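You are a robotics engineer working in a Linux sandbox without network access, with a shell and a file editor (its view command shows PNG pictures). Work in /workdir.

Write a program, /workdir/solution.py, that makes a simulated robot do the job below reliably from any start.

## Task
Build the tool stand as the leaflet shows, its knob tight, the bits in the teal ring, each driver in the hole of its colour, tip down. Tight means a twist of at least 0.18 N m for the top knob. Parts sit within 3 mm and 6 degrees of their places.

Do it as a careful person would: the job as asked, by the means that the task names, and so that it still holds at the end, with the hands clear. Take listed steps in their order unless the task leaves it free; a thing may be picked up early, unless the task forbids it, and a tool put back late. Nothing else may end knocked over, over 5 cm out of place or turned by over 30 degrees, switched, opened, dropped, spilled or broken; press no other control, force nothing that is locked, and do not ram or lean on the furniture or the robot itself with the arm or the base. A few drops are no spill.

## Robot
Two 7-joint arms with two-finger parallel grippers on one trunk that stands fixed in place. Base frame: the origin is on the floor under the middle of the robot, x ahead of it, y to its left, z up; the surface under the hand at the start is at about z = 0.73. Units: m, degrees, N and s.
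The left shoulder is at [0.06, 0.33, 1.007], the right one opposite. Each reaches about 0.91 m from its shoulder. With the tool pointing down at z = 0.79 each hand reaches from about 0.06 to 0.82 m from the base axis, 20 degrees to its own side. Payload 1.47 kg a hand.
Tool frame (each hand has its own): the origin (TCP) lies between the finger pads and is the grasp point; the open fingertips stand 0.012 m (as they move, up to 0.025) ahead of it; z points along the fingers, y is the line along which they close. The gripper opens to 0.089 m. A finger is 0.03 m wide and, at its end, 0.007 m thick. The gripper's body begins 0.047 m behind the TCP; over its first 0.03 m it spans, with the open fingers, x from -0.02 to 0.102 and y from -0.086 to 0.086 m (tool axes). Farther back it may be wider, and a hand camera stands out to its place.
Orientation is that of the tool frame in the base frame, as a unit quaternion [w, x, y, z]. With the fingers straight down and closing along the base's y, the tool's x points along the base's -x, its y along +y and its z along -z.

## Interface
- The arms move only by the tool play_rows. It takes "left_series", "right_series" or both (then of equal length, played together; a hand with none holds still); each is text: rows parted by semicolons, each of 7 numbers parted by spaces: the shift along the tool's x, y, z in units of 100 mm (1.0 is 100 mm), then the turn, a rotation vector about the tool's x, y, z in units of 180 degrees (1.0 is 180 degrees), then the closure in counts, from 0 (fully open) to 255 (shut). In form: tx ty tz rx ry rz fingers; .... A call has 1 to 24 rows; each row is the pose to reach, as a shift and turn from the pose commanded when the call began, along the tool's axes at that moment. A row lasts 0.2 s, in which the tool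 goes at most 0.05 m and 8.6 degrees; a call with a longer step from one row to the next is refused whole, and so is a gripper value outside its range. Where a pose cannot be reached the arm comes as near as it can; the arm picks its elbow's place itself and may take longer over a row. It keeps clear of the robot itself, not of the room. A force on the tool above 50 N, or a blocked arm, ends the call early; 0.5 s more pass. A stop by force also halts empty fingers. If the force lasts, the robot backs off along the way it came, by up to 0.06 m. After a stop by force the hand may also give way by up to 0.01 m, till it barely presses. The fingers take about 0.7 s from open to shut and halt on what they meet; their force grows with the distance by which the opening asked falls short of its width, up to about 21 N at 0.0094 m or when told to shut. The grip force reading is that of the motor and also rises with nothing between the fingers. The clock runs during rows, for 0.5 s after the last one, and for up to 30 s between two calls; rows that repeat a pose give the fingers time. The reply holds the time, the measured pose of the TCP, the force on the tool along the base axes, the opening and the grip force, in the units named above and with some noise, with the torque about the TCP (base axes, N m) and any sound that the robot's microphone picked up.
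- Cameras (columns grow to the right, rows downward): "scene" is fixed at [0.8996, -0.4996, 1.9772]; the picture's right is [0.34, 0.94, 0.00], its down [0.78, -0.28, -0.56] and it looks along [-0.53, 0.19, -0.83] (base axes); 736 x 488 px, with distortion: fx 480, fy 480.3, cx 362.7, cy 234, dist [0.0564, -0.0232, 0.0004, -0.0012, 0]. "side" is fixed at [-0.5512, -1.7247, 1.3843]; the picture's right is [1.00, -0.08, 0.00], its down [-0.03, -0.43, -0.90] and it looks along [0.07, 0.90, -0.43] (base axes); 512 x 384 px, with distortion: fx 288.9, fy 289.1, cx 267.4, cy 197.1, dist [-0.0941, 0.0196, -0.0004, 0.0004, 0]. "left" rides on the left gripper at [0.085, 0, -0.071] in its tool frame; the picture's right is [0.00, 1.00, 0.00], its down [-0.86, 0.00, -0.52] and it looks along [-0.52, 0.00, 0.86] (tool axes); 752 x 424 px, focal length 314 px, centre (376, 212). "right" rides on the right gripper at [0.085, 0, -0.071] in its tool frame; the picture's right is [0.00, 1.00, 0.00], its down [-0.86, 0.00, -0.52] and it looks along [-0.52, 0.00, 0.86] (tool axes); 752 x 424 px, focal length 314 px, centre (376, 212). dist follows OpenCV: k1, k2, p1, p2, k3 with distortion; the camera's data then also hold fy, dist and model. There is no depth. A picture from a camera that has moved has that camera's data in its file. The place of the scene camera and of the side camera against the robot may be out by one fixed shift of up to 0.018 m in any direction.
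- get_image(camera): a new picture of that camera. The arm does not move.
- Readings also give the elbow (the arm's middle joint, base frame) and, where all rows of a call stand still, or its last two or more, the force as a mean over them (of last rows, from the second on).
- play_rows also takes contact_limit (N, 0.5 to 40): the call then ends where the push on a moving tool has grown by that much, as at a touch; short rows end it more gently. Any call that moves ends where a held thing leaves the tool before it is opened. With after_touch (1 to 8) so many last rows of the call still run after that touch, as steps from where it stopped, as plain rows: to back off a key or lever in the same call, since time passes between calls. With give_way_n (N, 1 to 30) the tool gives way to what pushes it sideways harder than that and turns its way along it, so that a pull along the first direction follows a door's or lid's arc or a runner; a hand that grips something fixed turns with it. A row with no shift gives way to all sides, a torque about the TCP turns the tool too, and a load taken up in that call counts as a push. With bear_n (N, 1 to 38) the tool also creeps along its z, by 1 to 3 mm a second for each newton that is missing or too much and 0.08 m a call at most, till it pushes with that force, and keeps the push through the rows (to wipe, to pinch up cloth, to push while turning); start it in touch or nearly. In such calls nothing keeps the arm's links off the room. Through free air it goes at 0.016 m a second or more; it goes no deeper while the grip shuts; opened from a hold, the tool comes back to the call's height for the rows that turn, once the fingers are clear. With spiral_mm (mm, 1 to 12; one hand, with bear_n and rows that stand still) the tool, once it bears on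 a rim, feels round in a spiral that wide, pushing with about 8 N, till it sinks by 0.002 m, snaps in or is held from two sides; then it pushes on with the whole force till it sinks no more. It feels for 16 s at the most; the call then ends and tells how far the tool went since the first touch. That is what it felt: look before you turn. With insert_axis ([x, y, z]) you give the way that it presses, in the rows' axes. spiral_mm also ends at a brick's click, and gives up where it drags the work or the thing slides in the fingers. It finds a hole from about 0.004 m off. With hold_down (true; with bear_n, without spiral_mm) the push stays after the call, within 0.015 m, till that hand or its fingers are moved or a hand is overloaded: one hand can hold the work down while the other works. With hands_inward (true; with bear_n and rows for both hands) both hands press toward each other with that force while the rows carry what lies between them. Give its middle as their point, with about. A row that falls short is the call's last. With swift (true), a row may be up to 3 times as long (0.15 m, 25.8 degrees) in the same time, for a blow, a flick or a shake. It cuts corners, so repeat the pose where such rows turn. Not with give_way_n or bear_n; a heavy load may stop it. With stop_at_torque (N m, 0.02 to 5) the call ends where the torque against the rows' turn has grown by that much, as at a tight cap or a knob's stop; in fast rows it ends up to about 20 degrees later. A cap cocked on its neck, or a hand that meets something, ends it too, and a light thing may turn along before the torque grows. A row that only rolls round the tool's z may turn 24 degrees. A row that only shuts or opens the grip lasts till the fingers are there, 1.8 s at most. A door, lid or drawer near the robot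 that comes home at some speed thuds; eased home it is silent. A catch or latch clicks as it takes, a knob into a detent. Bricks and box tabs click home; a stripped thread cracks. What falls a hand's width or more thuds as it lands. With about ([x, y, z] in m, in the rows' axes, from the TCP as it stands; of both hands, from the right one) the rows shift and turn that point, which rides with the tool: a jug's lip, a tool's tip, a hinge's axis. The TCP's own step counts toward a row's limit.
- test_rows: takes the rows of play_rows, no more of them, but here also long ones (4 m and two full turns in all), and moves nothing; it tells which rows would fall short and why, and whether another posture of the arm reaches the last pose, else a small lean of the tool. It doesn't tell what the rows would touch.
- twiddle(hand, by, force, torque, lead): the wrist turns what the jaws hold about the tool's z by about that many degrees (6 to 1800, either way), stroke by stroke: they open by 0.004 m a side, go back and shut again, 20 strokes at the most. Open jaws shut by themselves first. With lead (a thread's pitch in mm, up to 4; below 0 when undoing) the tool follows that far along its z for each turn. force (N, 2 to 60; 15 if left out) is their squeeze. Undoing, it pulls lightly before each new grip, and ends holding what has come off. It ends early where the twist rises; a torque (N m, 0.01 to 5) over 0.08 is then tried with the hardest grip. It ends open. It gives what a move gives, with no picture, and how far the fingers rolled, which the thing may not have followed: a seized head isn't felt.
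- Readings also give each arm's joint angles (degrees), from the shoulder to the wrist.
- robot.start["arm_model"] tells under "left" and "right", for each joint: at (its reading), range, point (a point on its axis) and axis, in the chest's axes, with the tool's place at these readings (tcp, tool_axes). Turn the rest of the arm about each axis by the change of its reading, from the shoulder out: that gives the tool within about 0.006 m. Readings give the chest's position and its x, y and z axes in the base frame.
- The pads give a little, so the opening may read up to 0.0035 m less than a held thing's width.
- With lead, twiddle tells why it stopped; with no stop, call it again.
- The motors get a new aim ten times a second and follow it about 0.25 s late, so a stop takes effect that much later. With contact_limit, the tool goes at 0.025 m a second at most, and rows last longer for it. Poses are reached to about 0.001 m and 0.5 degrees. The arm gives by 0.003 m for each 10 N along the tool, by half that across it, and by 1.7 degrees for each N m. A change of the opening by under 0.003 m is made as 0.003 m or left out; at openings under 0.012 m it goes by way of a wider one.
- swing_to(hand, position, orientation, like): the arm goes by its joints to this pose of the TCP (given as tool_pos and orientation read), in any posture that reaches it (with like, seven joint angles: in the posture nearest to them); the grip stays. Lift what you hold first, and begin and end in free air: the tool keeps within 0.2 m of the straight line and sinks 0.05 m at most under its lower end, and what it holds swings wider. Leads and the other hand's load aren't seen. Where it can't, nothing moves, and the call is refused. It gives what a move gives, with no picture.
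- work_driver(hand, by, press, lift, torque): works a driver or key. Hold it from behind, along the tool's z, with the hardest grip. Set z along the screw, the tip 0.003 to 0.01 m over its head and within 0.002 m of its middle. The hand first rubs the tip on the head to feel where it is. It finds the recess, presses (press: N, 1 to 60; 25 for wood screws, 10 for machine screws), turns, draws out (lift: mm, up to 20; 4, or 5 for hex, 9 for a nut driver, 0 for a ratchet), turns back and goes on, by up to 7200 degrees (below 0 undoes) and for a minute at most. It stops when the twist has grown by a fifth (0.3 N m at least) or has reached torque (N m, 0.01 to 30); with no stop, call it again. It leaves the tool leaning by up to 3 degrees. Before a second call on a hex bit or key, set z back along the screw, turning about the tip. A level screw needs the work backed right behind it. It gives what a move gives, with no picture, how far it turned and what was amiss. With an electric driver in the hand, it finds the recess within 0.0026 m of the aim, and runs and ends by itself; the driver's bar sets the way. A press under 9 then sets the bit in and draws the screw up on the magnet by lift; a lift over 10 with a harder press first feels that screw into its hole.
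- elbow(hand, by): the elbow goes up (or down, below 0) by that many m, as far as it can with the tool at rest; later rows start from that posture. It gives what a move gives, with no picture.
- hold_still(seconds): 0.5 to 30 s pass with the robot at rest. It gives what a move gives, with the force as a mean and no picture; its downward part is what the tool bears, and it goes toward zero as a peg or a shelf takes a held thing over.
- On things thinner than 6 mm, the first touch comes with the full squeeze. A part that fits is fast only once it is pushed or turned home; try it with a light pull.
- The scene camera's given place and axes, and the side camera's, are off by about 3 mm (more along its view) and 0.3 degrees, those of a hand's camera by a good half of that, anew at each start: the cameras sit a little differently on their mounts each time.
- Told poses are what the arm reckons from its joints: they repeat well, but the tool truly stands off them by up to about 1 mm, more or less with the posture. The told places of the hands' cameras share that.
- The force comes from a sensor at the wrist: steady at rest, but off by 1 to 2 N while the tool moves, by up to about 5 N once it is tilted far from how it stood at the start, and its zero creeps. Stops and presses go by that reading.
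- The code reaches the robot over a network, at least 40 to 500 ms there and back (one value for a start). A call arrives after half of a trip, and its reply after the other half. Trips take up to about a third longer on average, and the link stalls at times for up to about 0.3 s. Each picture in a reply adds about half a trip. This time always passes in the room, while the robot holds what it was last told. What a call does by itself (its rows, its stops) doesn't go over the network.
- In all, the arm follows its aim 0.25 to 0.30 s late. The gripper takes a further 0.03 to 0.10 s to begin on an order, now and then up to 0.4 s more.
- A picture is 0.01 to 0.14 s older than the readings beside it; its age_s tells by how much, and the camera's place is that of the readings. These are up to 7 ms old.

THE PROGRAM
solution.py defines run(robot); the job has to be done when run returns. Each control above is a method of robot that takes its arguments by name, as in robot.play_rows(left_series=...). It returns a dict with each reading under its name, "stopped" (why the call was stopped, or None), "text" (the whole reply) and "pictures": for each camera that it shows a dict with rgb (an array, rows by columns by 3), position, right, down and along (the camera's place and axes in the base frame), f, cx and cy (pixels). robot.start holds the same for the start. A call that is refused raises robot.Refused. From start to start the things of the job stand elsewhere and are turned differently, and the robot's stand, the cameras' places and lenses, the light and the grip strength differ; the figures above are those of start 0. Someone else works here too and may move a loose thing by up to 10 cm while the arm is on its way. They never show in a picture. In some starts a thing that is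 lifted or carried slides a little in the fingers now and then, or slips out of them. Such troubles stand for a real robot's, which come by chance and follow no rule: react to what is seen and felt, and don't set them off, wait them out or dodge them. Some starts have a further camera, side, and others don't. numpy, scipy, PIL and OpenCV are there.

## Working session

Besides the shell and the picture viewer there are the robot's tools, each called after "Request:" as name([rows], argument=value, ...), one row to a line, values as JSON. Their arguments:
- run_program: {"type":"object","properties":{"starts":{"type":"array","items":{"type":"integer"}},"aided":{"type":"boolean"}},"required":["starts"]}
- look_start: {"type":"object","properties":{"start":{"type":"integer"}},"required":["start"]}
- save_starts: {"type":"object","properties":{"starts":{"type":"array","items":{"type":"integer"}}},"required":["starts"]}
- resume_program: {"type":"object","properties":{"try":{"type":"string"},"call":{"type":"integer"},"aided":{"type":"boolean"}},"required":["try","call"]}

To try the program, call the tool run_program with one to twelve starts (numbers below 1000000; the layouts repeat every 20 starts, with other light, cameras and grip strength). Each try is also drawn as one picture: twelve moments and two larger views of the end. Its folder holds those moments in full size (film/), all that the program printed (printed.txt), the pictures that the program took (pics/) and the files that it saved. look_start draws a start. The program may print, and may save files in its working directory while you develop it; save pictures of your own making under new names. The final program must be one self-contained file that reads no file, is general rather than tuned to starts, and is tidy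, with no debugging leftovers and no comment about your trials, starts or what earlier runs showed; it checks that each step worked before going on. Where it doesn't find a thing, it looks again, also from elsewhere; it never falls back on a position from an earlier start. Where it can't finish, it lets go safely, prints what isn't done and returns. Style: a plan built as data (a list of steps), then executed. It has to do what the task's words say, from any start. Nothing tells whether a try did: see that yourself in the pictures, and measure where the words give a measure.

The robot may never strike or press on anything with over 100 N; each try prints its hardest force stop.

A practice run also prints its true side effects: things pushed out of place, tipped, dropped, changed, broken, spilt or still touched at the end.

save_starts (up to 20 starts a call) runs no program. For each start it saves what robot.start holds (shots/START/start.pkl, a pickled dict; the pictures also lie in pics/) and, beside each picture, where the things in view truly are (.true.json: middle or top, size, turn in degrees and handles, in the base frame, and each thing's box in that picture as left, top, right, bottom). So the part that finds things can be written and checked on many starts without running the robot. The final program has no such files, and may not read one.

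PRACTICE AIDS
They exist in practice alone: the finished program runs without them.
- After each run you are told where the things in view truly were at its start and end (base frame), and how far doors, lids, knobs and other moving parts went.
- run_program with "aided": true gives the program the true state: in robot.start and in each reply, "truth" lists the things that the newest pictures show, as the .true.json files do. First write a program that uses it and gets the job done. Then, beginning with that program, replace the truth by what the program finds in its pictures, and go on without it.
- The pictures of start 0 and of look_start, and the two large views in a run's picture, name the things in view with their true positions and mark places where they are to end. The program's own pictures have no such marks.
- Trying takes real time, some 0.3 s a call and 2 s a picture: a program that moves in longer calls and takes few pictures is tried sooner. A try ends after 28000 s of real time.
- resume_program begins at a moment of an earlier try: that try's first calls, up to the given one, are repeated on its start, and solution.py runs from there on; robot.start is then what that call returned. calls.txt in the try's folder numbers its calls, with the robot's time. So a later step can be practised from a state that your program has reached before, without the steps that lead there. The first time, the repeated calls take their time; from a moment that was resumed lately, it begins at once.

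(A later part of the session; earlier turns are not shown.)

View /workdir/v/a.png

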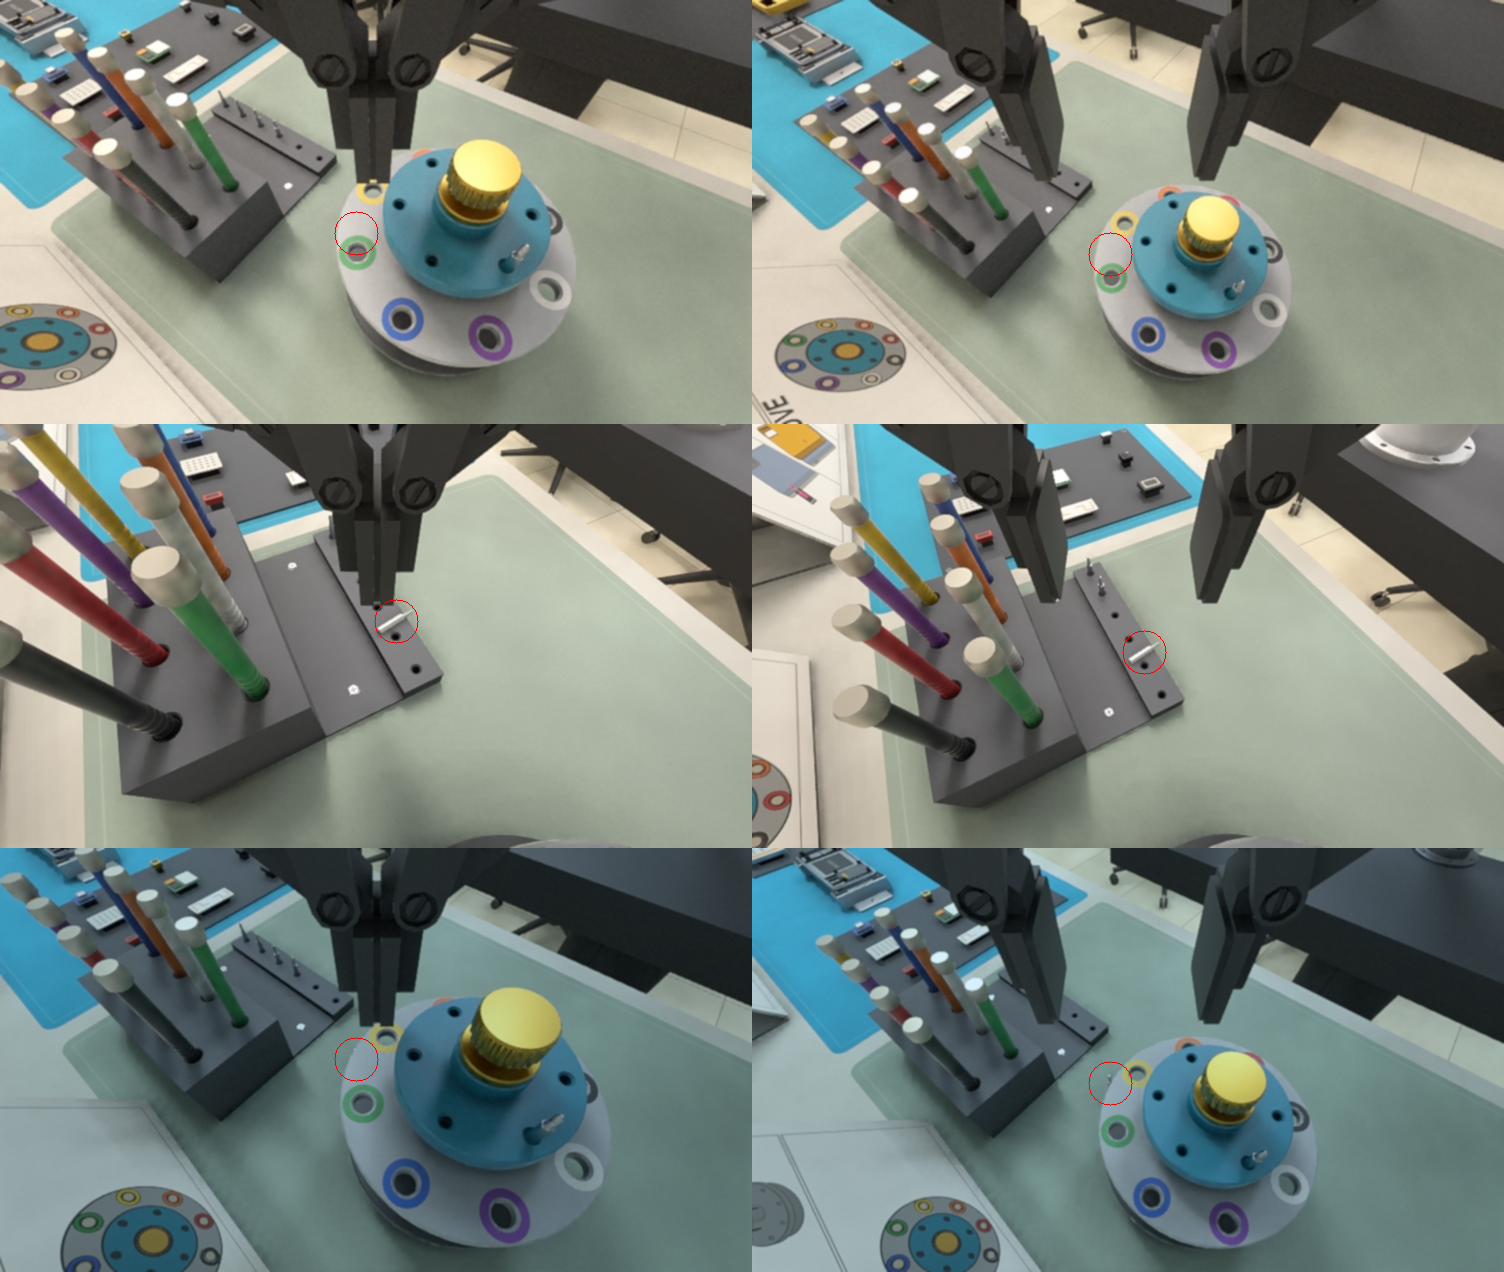

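```bash
cd /workdir && wc -l src/*.py && cat src/a_geometry.py src/b_parts.py
```

```text
  182 src/a_geometry.py
  156 src/b_parts.py
  210 src/c_vision.py
  150 src/d_arm.py
  288 src/e_bench.py
  350 src/f_skills.py
 1336 total
import itertools
from dataclasses import dataclass, field
from functools import cached_property

import cv2
import numpy as np
from scipy.optimize import linear_sum_assignment
from scipy.spatial.transform import Rotation

MM = 0.001
X, Y, Z = np.eye(3)
TABLE = 0.73


# ---------------------------------------------------------------- frames

def shift(x=0.0, y=0.0, z=0.0):
    frame = np.eye(4)
    frame[:3, 3] = x, y, z
    return frame


def turn(axis, degrees):
    frame = np.eye(4)
    frame[:3, :3] = Rotation.from_rotvec(np.asarray(axis, float) * degrees, degrees=True).as_matrix()
    return frame


def inverse(frame):
    return np.linalg.inv(frame)


def carry(frame, points):
    return np.asarray(points, float) @ frame[:3, :3].T + frame[:3, 3]


def nudged(frame, step):
    """The frame after a shift and a rotation vector (radians), both along its own axes."""
    change = shift(*step[:3])
    change[:3, :3] = Rotation.from_rotvec(step[3:]).as_matrix()
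    return frame @ change


def step_between(a, b):
    """The nudge that takes frame a to frame b."""
    change = inverse(a) @ b
    return np.r_[change[:3, 3], Rotation.from_matrix(change[:3, :3]).as_rotvec()]


def yaw_of(frame):
    return np.degrees(np.arctan2(frame[1, 0] - frame[0, 1], frame[0, 0] + frame[1, 1]))


def lean_of(frame):
    return np.degrees(np.arccos(np.clip(frame[2, 2], -1, 1)))


def wrapped(degrees, period=360):
    return (degrees + period / 2) % period - period / 2


def polar(radius, degrees):
    return radius * np.stack([np.cos(np.radians(degrees)), np.sin(np.radians(degrees))], -1)


def grid(middle, xs, ys, spacing):
    """Places on the table, within these ranges round a middle."""
    x, y = np.meshgrid(np.arange(*xs, spacing) + middle[0], np.arange(*ys, spacing) + middle[1])
    return np.c_[x.ravel(), y.ravel(), np.full(x.size, TABLE)]


def unit(vectors):
    return vectors / (np.linalg.norm(vectors, axis=-1, keepdims=True) + 1e-12)


# ---------------------------------------------------------------- shapes

class Shape:
    """Convex solids, and the edges that a camera sees of them. Lengths are given in mm.

    An edge's sign is +1 where it is known to be darker on the inside, else 0.
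    """

    def __init__(self):
        self.solids, self.corners, self.rods = [], [], []
        self.edges, self.spots = np.zeros((0, 8)), np.zeros((0, 3))
        self.turning = False

    def _add(self, points, tangents, sign):
        rows = np.c_[points * MM, unit(tangents), np.tile([sign, self.turning], (len(points), 1))]
        self.edges = np.r_[self.edges, rows]
        return self

    def mark_turning(self):
        """The edges added from here on tell how a round thing is turned."""
        self.turning = True
        return self

    def patch(self, radius, z, at=(0, 0)):
        """Spots that have the thing's own colour."""
        self.spots = np.r_[self.spots, np.c_[polar(radius, np.arange(0, 360, 30)) + at, np.full(12, z)] * MM]
        return self

    def line(self, a, b, sign=0, spacing=2.5):
        a, b = np.array(a, float), np.array(b, float)
        count = int(np.clip(np.linalg.norm(b - a) / spacing, 3, 30))
        points = a + np.outer((np.arange(count) + 1) / (count + 1), b - a)
        return self._add(points, np.tile(b - a, (count, 1)), sign)

    def loop(self, outline, z, sign=0, spacing=2.5):
        for a, b in zip(outline, np.roll(outline, -1, 0)):
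            self.line((*a, z), (*b, z), sign, spacing)
        return self

    def circle(self, radius, z, at=(0, 0), sign=0):
        count = min(12 + 12 * int(radius / 6.8), 72)
        angles = np.arange(count) * 360 / count
        return self._add(np.c_[polar(radius, angles) + at, np.full(count, z)],
                         np.c_[polar(1, angles + 90), np.zeros(count)], sign)

    def block(self, outline, bottom, top):
        """A solid prism without edges; its outline runs anticlockwise."""
        outline = np.array(outline, float)
        sides = unit(np.roll(outline, -1, 0) - outline)
        normals = np.c_[sides[:, 1], -sides[:, 0], np.zeros(len(sides))]
        offsets = np.r_[np.sum(normals[:, :2] * outline, 1), top, -bottom] * MM
        self.solids.append((np.r_[normals, [Z, -Z]], offsets))
        self.corners.append(np.array([(*corner, z) for corner in outline for z in (bottom, top)]) * MM)
        return self

    def prism(self, outline, bottom, top):
        for corner in outline:
            self.line((*corner, bottom), (*corner, top))
        return self.block(outline, bottom, top).loop(outline, bottom).loop(outline, top)

    def rod(self, radius, bottom, top, at=(0, 0)):
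        """A solid cylinder with its two side contours."""
        self.rods.append(np.array([*at, radius, bottom, top]) * MM)
        return self.block(polar(radius, np.arange(0, 360, 18)) + at, bottom, top)

    def cylinder(self, radius, bottom, top, at=(0, 0)):
        return self.rod(radius, bottom, top, at).circle(radius, bottom, at).circle(radius, top, at)

    def seen_from(self, eye):
        """All edge points for an eye at this place, as rows of point, tangent, sign and turning mark."""
        rows = [self.edges]
        for x, y, radius, bottom, top in self.rods:
            distance = np.hypot(eye[0] - x, eye[1] - y)
            if distance < 1.5 * radius:
                continue
            toward = np.degrees(np.arctan2(eye[1] - y, eye[0] - x))
            count = int(np.clip((top - bottom) / (1.5 * MM), 1, 30))
            heights = bottom + (top - bottom) * (np.arange(count) + 0.5) / count
            for side in (-1, 1):
                spot = polar(radius, toward + side * np.degrees(np.arccos(radius / distance))) + (x, y)
                rows.append(np.c_[np.tile(spot, (count, 1)), heights, np.tile([0, 0, 1, 0, 0], (count, 1))])
        return np.concatenate(rows)

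    def hides(self, eye, points, skin=0.35 * MM):
        hidden = np.zeros(len(points), bool)
        for normals, offsets in self.solids:
            height = points @ normals.T - offsets + skin
            rate = (eye - points) @ normals.T
            crossing = -height / np.where(np.abs(rate) < 1e-12, 1e-12, rate)
            enters = np.where(rate < 0, crossing, 0).max(1)
            leaves = np.where(rate >= 0, crossing, 1).min(1)
            hidden |= np.maximum(enters, 0) < np.minimum(leaves, 1)
        return hidden


def rectangle(x0, x1, y0, y1):
    return [(x0, y0), (x1, y0), (x1, y1), (x0, y1)]


@dataclass(eq=False)
class Body:
    shape: Shape
    pose: np.ndarray = None

    def hides(self, eye, points):
        local = inverse(self.pose)
        return self.shape.hides(carry(local, eye), carry(local, points))


# ---------------------------------------------------------------- the hand

DOWN = turn(Y, 180)
CAMERA_MOUNT = shift(0.0851, 0, -0.0705) @ turn(Y, -31.14) @ turn(Z, 90)
PIXEL_ORIGIN = -0.5
FULL_OPENING = 0.0888


def fingertip(opening):
    """How far the fingertips stand ahead of the TCP; they swing on links 55 mm long."""
    return np.sqrt(0.055 ** 2 - (opening / 2 - 0.010) ** 2) - 0.0317


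def finger_boxes(opening):
    """Pads, ribs and links as x0, x1, y0, y1, z0, z1 in mm along the tool's axes."""
    gap, tip = opening / 2 / MM, fingertip(opening) / MM
    boxes = [(-16, 16, gap, gap + 7, tip - 38, tip), (-8, 8, gap, gap + 14, tip - 38, tip - 9),
             (-19, 19, gap + 2, gap + 22, tip - 60, tip - 35), (-19, 19, gap + 2, gap + 42, tip - 90, tip - 52)]
    return boxes + [(x0, x1, -y1, -y0, z0, z1) for x0, x1, y0, y1, z0, z1 in boxes]


def finger_shape(opening):
    """The fingers as they block the view, a little oversize."""
    shape = Shape()
    for x0, x1, y0, y1, z0, z1 in finger_boxes(opening):
        shape.block(rectangle(x0 - 1.5, x1 + 1.5, y0 - 1, y1 + 1), z0, z1 + 1.5)
    return shape


def open_finger_outline():
    shape = Shape()
    for side in (-1, 1):
        inner, outer = side * 44.4, side * 51.05
        shape.line((-14.7, inner, -17), (-14.7, inner, 10), spacing=1.5)
        shape.line((-14, inner, 11.15), (14, inner, 11.15), spacing=1.5)
        shape.line((15.9, outer, 1), (15.9, outer, 11), spacing=1)
        shape.line((15.9, side * 46.4, 9.7), (15.9, outer, 9.7), spacing=1)
    return shape


def hand_points(opening):
    """Points all over the fingers, the gripper's body, the wrist and the camera, in the tool's frame."""
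    boxes = [(box, 6) for box in finger_boxes(opening)]
    boxes += [((-20, 20, -45, 45, -77, -47), 8), ((-40, 40, -45, 45, -200, -80), 16),
              ((62, 108, -24, 24, -95, -52), 9), ((20, 70, -12, 12, -125, -85), 12)]
    points = []
    for box, spacing in boxes:
        axes = [np.linspace(a, b, 1 + int(np.ceil((b - a) / spacing))) for a, b in zip(box[::2], box[1::2])]
        lattice = np.stack(np.meshgrid(*axes), -1).reshape(-1, 3)
        points.append(lattice[np.any((lattice == box[::2]) | (lattice == box[1::2]), 1)])
    return np.concatenate(points) * MM


# ---------------------------------------------------------------- the kit (mm)

KEYWAY = [(-6.05, -10.1), (6.05, -6.0), (6.05, 6.0), (-6.05, 10.1)]
POST = [(-5.85, -9.8), (5.85, -5.9), (5.85, 5.9), (-5.85, 9.8)]
BASE_TOP, STUD_TOP = 17.5, 127.5
DRIVER_HOLES = polar(53, np.arange(0, 360, 45))
BIT_HOLES = polar(31, np.arange(0, 360, 60))
RACK_BITS = [(0, 25 * (k - 2.5)) for k in range(6)]
RACK_DRIVERS = [(x, 36 * (k - 1.5)) for x in (79, 115) for k in range(4)]
RACK_FLOOR = 4


def base_shape():
    shape = Shape().rod(58, 0, 14).circle(58, 0).circle(58, 14.3).circle(55, BASE_TOP).rod(55, 14, BASE_TOP)
    shape.prism(POST, BASE_TOP, 106.7).rod(3.7, 116, STUD_TOP).circle(3.1, STUD_TOP)
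    return shape.block(0.75 * np.array(POST), 106.7, 116).patch(35, BASE_TOP)


def rack_shape():
    shape = Shape().prism(rectangle(61, 133, -72, 72), RACK_FLOOR, 52).prism(rectangle(-13, 13, -72, 72), 0, 11.8)
    shape.block(rectangle(-13, 133, -72, 72), 0, RACK_FLOOR)
    for y in (-72, 72):
        shape.line((13, y, RACK_FLOOR), (61, y, RACK_FLOOR))
    for place in RACK_BITS:
        shape.circle(3.3, 11.8, place)
    return shape.patch(18, RACK_FLOOR, (37, 0))


def disc_shape(radius, thickness, height):
    shape = Shape().rod(radius, 0, thickness - 1).circle(radius, 0).circle(radius, thickness)
    return shape.cylinder(15.5, thickness, height).patch(0.65 * radius, thickness)


def well_disc_shape():
    shape = disc_shape(63.8, 8.8, 27.8).mark_turning().loop(KEYWAY, 27.8, sign=1, spacing=1.5)
    for place in DRIVER_HOLES:
        shape.circle(3.0, 8.4, place, sign=1)
    return shape


def colour_disc_shape():
    shape = disc_shape(63.5, 6, 21.8).mark_turning().loop(KEYWAY, 21.8, sign=1, spacing=1.5)
    for place in DRIVER_HOLES:
        shape.circle(9.8, 6, place).circle(6.4, 6, place)
    return shape


def bit_ring_shape():
    shape = disc_shape(38.7, 10, 21.8).mark_turning().loop(KEYWAY, 21.8, sign=1, spacing=1.5)
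    for place in BIT_HOLES:
        shape.circle(2.35, 9.6, place, sign=1)
    return shape


def spacer_shape():
    return Shape().cylinder(15.9, 0, 29.8).circle(11.4, 29.8, sign=1).patch(13.7, 29.8)


def knob_shape():
    return Shape().cylinder(15, 0, 2.6).rod(8, 2.6, 9.6).cylinder(12.8, 9.6, 21.6).patch(7, 21.6)


def bit_shape():
    return Shape().rod(2.15, 0, 18).circle(2.15, 0).rod(1.4, 18, 25).rod(1.0, 25, 28)


def driver_shape():
    shape = Shape().rod(1.35, 3, 25).rod(2.6, 26.5, 29).rod(3.6, 30.5, 33).rod(4.4, 37, 111).cylinder(5.9, 111, 122)
    return shape.patch(4.4, 85)


@dataclass(frozen=True, eq=False)
class Kind:
    """A kind of part. Its frame has the origin in the middle of its foot and z along its axis.

    width is what the fingers close on, and reach how far down the part they may come.
    Each grip is a tilt of the tool (degrees) and the part's offset from the middle of the pads.
    """
    shape: Shape
    colour: tuple
    height: float
    radius: float
    width: float = 0
    reach: float = 0
    keyed: bool = False
    grips: tuple = ((0, 0), (-15, 0))


BASE = Kind(base_shape(), (0.1, 0.12, -0.85), STUD_TOP, 58)
RACK = Kind(rack_shape(), (0.09, 0.15, -0.7), 52, 100)
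WELL_DISC = Kind(well_disc_shape(), (0.09, 0.13, -0.8), 28, 64, 32, 11.5, keyed=True, grips=((-27, 0),))
COLOUR_DISC = Kind(colour_disc_shape(), (0.1, 0.11, 0.14), 22, 64, 32, 9, keyed=True)
BIT_RING = Kind(bit_ring_shape(), (-0.65, 0.26, 0.0), 22, 39, 32, 12.5, keyed=True)
SPACER = Kind(spacer_shape(), (0.1, 0.06, 0.4), 30, 16, 32, 17)
KNOB = Kind(knob_shape(), (0.4, -1.0, 0.0), 22, 15, 26, 8, grips=((0, 0),))
BIT = Kind(bit_shape(), (0.05, 0.05, -0.3), 28, 2.3, 4.5, 10.5, grips=((0, -5), (0, 5), (0, -9), (0, 9)))
DRIVER = Kind(driver_shape(), (0, 0, 0), 122, 6, 12, 103)

PALETTE = {"red": (1.3, 0.1, -1.3), "orange": (0.75, -0.8, -0.5), "yellow": (0.25, -1.3, -0.1),
           "green": (-0.85, -0.55, -0.2), "blue": (-0.42, 0.77, -0.8), "purple": (0.68, 0.9, -1.2),
           "white": (0.08, 0.07, 0.1), "black": (0.1, 0.05, -1.2)}
```

```bash
cd /workdir && cat src/c_vision.py src/d_arm.py
```

```text
# ---------------------------------------------------------------- pictures

class Picture:
    """One picture of a hand's camera, with the tool's pose and the fingers that block the view."""

    def __init__(self, shot, mount, opening):
        told = shift(*shot["position"])
        told[:3, :3] = Rotation.from_matrix(np.c_[shot["right"], shot["down"], shot["along"]]).as_matrix()
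        self.tool = told @ inverse(CAMERA_MOUNT)
        self.camera = self.tool @ mount
        self.eye = self.camera[:3, 3]
        self.focal, self.centre = shot["f"], np.array([shot["cx"], shot["cy"]]) + PIXEL_ORIGIN
        self.rgb = cv2.GaussianBlur(np.asarray(shot["rgb"], np.float32), (0, 0), 0.7)
        self.grain = max(0.4, float(np.median(np.linalg.norm(np.gradient(self.rgb[::4], axis=1), axis=-1))))
        self.opening = opening
        self.blockers = [Body(finger_shape(opening), self.tool)]
        self.white = np.log(np.median(self.rgb, (0, 1)) + 4)

    def balance(self, middle):
        """Takes the work mat round this place as the reference for all colours."""
        spots = grid(middle, (-0.2, 0.1), (-0.27, 0.27), 0.01)
        spots = spots[self.shows(spots)]
        if len(spots) > 50:
            self.white = np.median(np.log(self.sample(self.rgb, self.project(spots)) + 4), 0)
        return self

    def colours(self, points):
        """Red and blue against green, and brightness, all as logarithms and relative to the mat."""
        red, green, blue = np.moveaxis(np.log(self.sample(self.rgb, self.project(points)) + 4) - self.white, -1, 0)
        return np.stack([red - green, blue - green, green], -1)

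    @cached_property
    def evidence(self):
        """For each of eight directions, how surely an edge across it runs by each pixel."""
        smooth = cv2.GaussianBlur(self.rgb, (0, 0), 0.7)
        down, right = np.gradient(smooth, axis=(0, 1))
        layers = []
        for cos, sin in polar(1, np.arange(8) * 22.5).astype(np.float32):
            step = np.linalg.norm(cos * right + sin * down, axis=-1) - np.linalg.norm(cos * down - sin * right, axis=-1)
            step = np.maximum(step - 0.5 * self.grain, 0)
            layers.append(cv2.dilate(step / (step + 2 + self.grain), np.ones((3, 3))))
        hidden = np.ones(self.rgb.shape[:2], np.uint8)
        hidden[1:-1, 1:-1] = 0
        for box in finger_boxes(self.opening):
            corners = carry(self.tool, np.array(list(itertools.product(box[:2], box[2:4], box[4:]))) * MM)
            cv2.fillConvexPoly(hidden, cv2.convexHull(self.project(corners).astype(np.int32)), 1)
        return np.where(cv2.dilate(hidden, np.ones((5, 5))) > 0, np.float32(0.15), layers)

    def rate(self, shape, pose, shifts, turning=True):
        """How well the shape's edges are met at this pose, after each of some small shifts."""
        eye = carry(inverse(pose), self.eye)
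        edges = shape.seen_from(eye)
        edges = edges[(edges[:, 7] <= turning) & ~shape.hides(eye, edges[:, :3])]
        edges = edges[::1 + len(edges) // 160]
        across = self.trace(edges, pose)[1]
        layer = np.round(np.arctan2(across[:, 1], across[:, 0]) / (np.pi / 8)).astype(int) % 8
        pixels = self.project(carry(pose, edges[:, :3]) + shifts[:, None])
        pixels = np.clip(pixels + 0.5, 0, np.array(self.rgb.shape[1::-1]) - 1).astype(int)
        return self.evidence[layer, pixels[..., 1], pixels[..., 0]].mean(1)

    def project(self, points):
        local = (points - self.eye) @ self.camera[:3, :3]
        return local[..., :2] / np.maximum(local[..., 2:], 1e-3) * self.focal + self.centre

    def sample(self, image, pixels):
        table = pixels.astype(np.float32).reshape(-1, pixels.shape[-2], 2)
        values = cv2.remap(image, table, None, cv2.INTER_LINEAR, borderMode=cv2.BORDER_REPLICATE)
        return values.reshape(*pixels.shape[:-1], -1)

    def inside(self, pixels, border=3):
        return np.all((pixels > border) & (pixels < np.array(self.rgb.shape[1::-1]) - 1 - border), -1)

    def shows(self, points, others=()):
        clear = self.inside(self.project(points))
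        for body in [*self.blockers, *others]:
            if clear.any():
                clear[clear] = ~body.hides(self.eye, points[clear])
        return clear

    def edges_of(self, shape, pose, others=()):
        """The shape's edge points that this picture would show."""
        eye = carry(inverse(pose), self.eye)
        edges = shape.seen_from(eye)
        edges = edges[~shape.hides(eye, edges[:, :3])]
        return edges[self.shows(carry(pose, edges[:, :3]), others)]

    def trace(self, edges, pose):
        """Where edge points fall in the picture, and the directions across them."""
        pixels = self.project(carry(pose, edges[:, :3]))
        along = unit(self.project(carry(pose, edges[:, :3] + 0.2 * MM * edges[:, 3:6])) - pixels)
        return pixels, np.stack([-along[:, 1], along[:, 0]], -1)

    def nearest_steps(self, pixels, across, signs, reach):
        """How far across each edge point the likeliest step in tone lies, and how much to trust it."""
        offsets = np.arange(-np.ceil(2.5 * reach) - 1, np.ceil(2.5 * reach) + 1.1, 0.5)
        line = pixels[:, None] + offsets[:, None] * across[:, None]
        along = np.stack([across[:, 1], -across[:, 0]], -1)[:, None]
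        profile = sum(self.sample(self.rgb, line + k * along) for k in (-1, 0, 1)) / 3
        slope = profile[:, 2:] - profile[:, :-2]
        strength = np.linalg.norm(slope, axis=-1) * (signs[:, None] * slope.sum(-1) >= 0)
        before, at, after = strength[:, :-2], strength[:, 1:-1], strength[:, 2:]
        peaks = (at >= before) & (at > after) & (at > 2 * self.grain)
        places = offsets[2:-2] + 0.25 * (before - after) / np.minimum(before - 2 * at + after, -1e-6) * peaks
        merit = peaks * np.sqrt(at) * np.exp(-0.5 * (places / reach) ** 2)
        best = np.arange(len(pixels)), merit.argmax(1)
        return places[best], (merit[best] > 0) * np.clip(at[best] / (8 * self.grain), 0, 1)


@dataclass
class Fit:
    pose: np.ndarray
    support: float = 0.0
    points: int = 0


def fit(shape, guess, pictures, doubt, others=(), reaches=(4, 2.5, 1.5, 1, 1), turning=True):
    """Moves a shape until its edges lie on those of the pictures.

    doubt holds how far the guess may be off along (mm) and about (degrees) the shape's own axes.
    """
    prior = np.diag(1 / np.r_[np.array(doubt[:3]) * MM, np.radians(doubt[3:])] ** 2)
    pose, support, count = guess, 0.0, 0
    for reach in reaches:
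        rates, misses, trust = [], [], []
        for picture in pictures:
            edges = picture.edges_of(shape, pose, others)
            edges = edges[edges[:, 7] <= turning]
            if len(edges) == 0:
                continue
            pixels, across = picture.trace(edges, pose)
            miss, weight = picture.nearest_steps(pixels, across, edges[:, 6], reach)
            moved = [picture.project(carry(nudged(pose, step), edges[:, :3])) for step in 1e-5 * np.eye(6)]
            rates.append(np.sum((np.array(moved) - pixels) * across, -1).T / 1e-5)
            misses.append(miss)
            trust.append(weight)
        if not rates:
            return Fit(pose)
        rates, misses, trust = map(np.concatenate, (rates, misses, trust))
        step, drift = np.zeros(6), step_between(guess, pose)
        for _ in range(4):
            weights = trust / (1 + ((misses - rates @ step) / (0.7 * reach)) ** 2) ** 2
            step = np.linalg.solve(rates.T * weights @ rates + prior, rates.T * weights @ misses - prior @ drift)
        pose = nudged(pose, step)
        support, count = np.mean((np.abs(misses - rates @ step) < 0.9) * np.minimum(2 * trust, 1)), len(misses)
    return Fit(pose, float(support), count)


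def measure_mount(shots):
    """The camera's true place on the hand, from where the open fingers show in these pictures."""
    outline, found = open_finger_outline(), []
    for shot in shots:
        picture = Picture(shot, CAMERA_MOUNT, FULL_OPENING)
        picture.blockers = []
        starts = [picture.tool @ shift(0, side, 0) @ shift(*ahead * CAMERA_MOUNT[:3, 2])
                  for side in (-1.5 * MM, 1.5 * MM) for ahead in (-4 * MM, 0, 4 * MM)]
        best = max((fit(outline, start, [picture], (5, 5, 5, 0.01, 0.01, 0.01), reaches=(6, 4, 2, 1, 1))
                    for start in starts), key=lambda result: result.support)
        if best.support > 0.8:
            found.append(step_between(best.pose, picture.tool))
    return nudged(np.eye(4), np.median(found, 0)) @ CAMERA_MOUNT if found else CAMERA_MOUNT


def colour_match(colours, wanted):
    """1 for the wanted colour, toward 0 for others; glare and shade are allowed for."""
    wanted = np.array(wanted)
    leeway = np.r_[0.15 + 0.7 * np.abs(wanted[:2]), 0.6]
    return np.exp(-0.5 * np.sum(((colours - wanted) / leeway) ** 2, -1))


def search(kind, rests, places, picture, keep=4):
    """The likeliest poses for a thing that lies in one of these ways at one of these places."""
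    found = []
    for rest in rests:
        spots = carry(rest, kind.shape.spots) + places[:, None]
        seen = picture.inside(picture.project(places))
        tint = np.zeros(len(places))
        for part in np.array_split(np.flatnonzero(seen), 1 + seen.sum() // 8000):
            if len(part):
                tint[part] = colour_match(np.median(picture.colours(spots[part]), 1), kind.colour)
        likely = np.flatnonzero(tint > 0.15)
        tiles = np.floor(places[likely, :2] / 0.06) @ (1, 1000)
        for tile in np.unique(tiles):
            members = likely[tiles == tile]
            middle = places[members].mean(0)
            merit = picture.rate(kind.shape, shift(*middle) @ rest, places[members] - middle, turning=False)
            merit *= 0.5 + 0.5 * tint[members]
            found.append((merit.max(), shift(*places[members[merit.argmax()]]) @ rest))
    return [pose for _, pose in sorted(found, key=lambda entry: -entry[0])[:keep]]


def best_turn(shape, pose, pictures, others):
    """The turn about its own axis at which the marks of a keyed thing are met best."""
    def merit(degrees):
        turned, met = pose @ turn(Z, degrees), []
        for picture in pictures:
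            edges = shape.edges[shape.edges[:, 7] > 0]
            edges = edges[picture.shows(carry(turned, edges[:, :3]), others)]
            if len(edges):
                miss, weight = picture.nearest_steps(*picture.trace(edges, turned), edges[:, 6], 1.5)
                met.append(weight * np.exp(-0.5 * (miss / 1.5) ** 2))
        return np.concatenate(met).mean() if met else 0
    return pose @ turn(Z, max(np.arange(0, 360, 2.5), key=merit))


def name_colours(colours):
    """Gives each of eight colours its own name from the palette."""
    distances = np.linalg.norm((np.array(colours)[:, None] - list(PALETTE.values())) * (1, 1, 0.4), axis=-1)
    return [list(PALETTE)[k] for k in linear_sum_assignment(distances ** 2)[1]]


# ---------------------------------------------------------------- arms

class Mishap(Exception):
    """A step did not go as planned; it may be tried again."""


def heading_of(tool):
    """How far a tool is turned about the vertical; at 0 its camera is on the robot's side."""
    return np.degrees(np.arctan2(-tool[0, 1], tool[1, 1]))


def tool_at(place, heading=0.0, tilt=0.0):
    return shift(*place) @ turn(Z, heading) @ turn(Y, tilt) @ DOWN


def raised(pose, by):
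    return shift(z=by) @ pose


def between(start, end, sweep=None, stride=0.04, twist=8.0):
    """Evenly spaced poses from after the start to the end, turning by sweep about the vertical."""
    if sweep is None:
        sweep = wrapped(heading_of(end) - heading_of(start))
    rest = step_between(start, turn(Z, -sweep) @ end)[3:]
    way = end[:3, 3] - start[:3, 3]
    count = int(np.ceil(max(np.linalg.norm(way) / stride, np.hypot(sweep, np.degrees(np.linalg.norm(rest))) / twist, 0.5)))
    poses = []
    for share in np.arange(1, count + 1) / count:
        pose = turn(Z, share * sweep) @ nudged(start, np.r_[0, 0, 0, share * rest])
        pose[:3, 3] = start[:3, 3] + share * way
        poses.append(pose)
    return poses


class Arm:
    def __init__(self, robot, side):
        self.robot, self.side = robot, side
        self.sense = 1 if side == "left" else -1
        self.shoulder = np.array([0.06, 0.33 * self.sense, 1.007])
        self.rest_pose = tool_at((0.30, 0.42 * self.sense, 1.04), 55 * self.sense)
        self.closure, self.mount = 0, CAMERA_MOUNT
        self.load, self.hold, self.place_turn = None, None, 0
        self.bias = np.zeros(3)
        self.read(robot.start)

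    def read(self, reply):
        w, x, y, z = reply[f"{self.side}_orientation"]
        self.reported = np.array(reply[f"{self.side}_tool_pos"])
        self.pose = shift(*self.reported + self.bias)
        self.pose[:3, :3] = Rotation.from_quat([x, y, z, w]).as_matrix()
        self.opening = reply[f"{self.side}_opening"]
        self.force = np.array(reply[f"{self.side}_wrist_force"])
        self.torque = np.array(reply[f"{self.side}_wrist_torque"])
        self.joints = reply[f"{self.side}_joint angles"]
        return reply

    def shoot(self):
        return self.robot.get_image(camera=self.side)["pictures"][self.side]

    def look(self):
        picture = Picture(self.shoot(), self.mount, self.opening)
        self.pose = picture.tool
        self.bias += 0.3 * (self.pose[:3, 3] - self.reported - self.bias)
        return picture

    def rows(self, poses):
        steps, before = [], np.zeros(3)
        for pose in poses:
            step = step_between(self.pose, pose)
            twins = step[3:] + np.outer([0, -2 * np.pi, 2 * np.pi], unit(step[3:]))
            before = twins[np.linalg.norm(twins - before, axis=1).argmin()]
            steps.append(np.r_[step[:3], before])
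        series = "; ".join(" ".join(f"{value:.6f}" for value in (*step[:3] * 10, *step[3:] / np.pi))
                           + f" {self.closure}" for step in steps)
        return {f"{self.side}_series": series}

    def follow(self, poses, **options):
        """Plays poses; returns why the arm stopped early, or None."""
        for first in range(0, len(poses), 24):
            batch = poses[first:first + 24]
            reply = self.read(self.robot.play_rows(**self.rows(batch), **options))
            if reply["stopped"]:
                return reply["stopped"]
            if "out of reach" in reply["text"] and np.linalg.norm(self.pose[:3, 3] - batch[-1][:3, 3]) > 3 * MM:
                return "out of reach"
        return None

    def move(self, *poses, stride=0.04, **options):
        """Goes in straight lines through these poses."""
        legs = [between(a, b, stride=stride) for a, b in zip([self.pose, *poses], poses)]
        return self.follow(sum(legs, []), **options)

    def set_opening(self, opening):
        self.closure = int(np.clip(round(255 * (1 - opening / FULL_OPENING)), 0, 255))

    def grip(self, opening):
        self.set_opening(opening)
        self.follow([self.pose] * 2)

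    def swing(self, tool):
        """Goes to a pose high in the air and ends with the elbow up and the wrist at ease."""
        like = [-self.sense * self.bearing(tool), -20, 0, 130, 0, 70, self.winding(tool) - 175]
        orientation = np.roll(Rotation.from_matrix(tool[:3, :3]).as_quat(), 1)
        try:
            self.read(self.robot.swing_to(hand=self.side, position=tool[:3, 3].tolist(),
                                          orientation=orientation.tolist(), like=[float(angle) for angle in like]))
        except self.robot.Refused:
            self.move(tool)

    def can_follow(self, poses):
        picked = [poses[k] for k in np.unique(np.linspace(0, len(poses) - 1, 24).round().astype(int))]
        try:
            return "fall short" not in self.robot.test_rows(**self.rows(picked))["text"]
        except self.robot.Refused:
            return False

    def bearing(self, tool):
        wrist = carry(tool, (0, 0, -0.247)) - self.shoulder
        return np.degrees(np.arctan2(wrist[1], wrist[0]))

    def winding(self, tool, near=175):
        """The wrist's turn at a pose: about 0 to 360 degrees from one of its stops to the other."""
        return near + wrapped(self.sense * (heading_of(tool) - self.bearing(tool)) - near)

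    @property
    def wound(self):
        return self.winding(self.pose, self.joints[6] + 175)

    @property
    def askew(self):
        """How far the shoulder has drifted from the posture with the elbow up, in degrees."""
        return abs(self.joints[0] + self.sense * self.bearing(self.pose))

    def sweep(self, start, end, wound):
        """The turn about the vertical between two poses that keeps the wrist off its stops."""
        return self.sense * (self.winding(end) - wound) + self.bearing(end) - self.bearing(start)

    def strain(self, tool):
        """How awkward a pose is for this arm; infinite where it is out of reach."""
        toward = self.shoulder - carry(tool, (0, 0, -0.247))
        span = np.linalg.norm(toward - 0.076 * unit(toward - tool[:3, 2] * (toward @ tool[:3, 2])))
        if not 0.15 < span < 0.644:
            return np.inf
        wound = self.winding(tool)
        if not 6 < wound < 335:
            return np.inf
        return (max(0, span - 0.59) / 0.025) ** 2 + (max(0, 0.25 - span) / 0.04) ** 2 \
            + (max(0, 25 - wound) / 20) ** 2 + max(0, wound - 60) / 200 + (max(0, -self.sense * tool[1, 3]) / 0.14) ** 2
```

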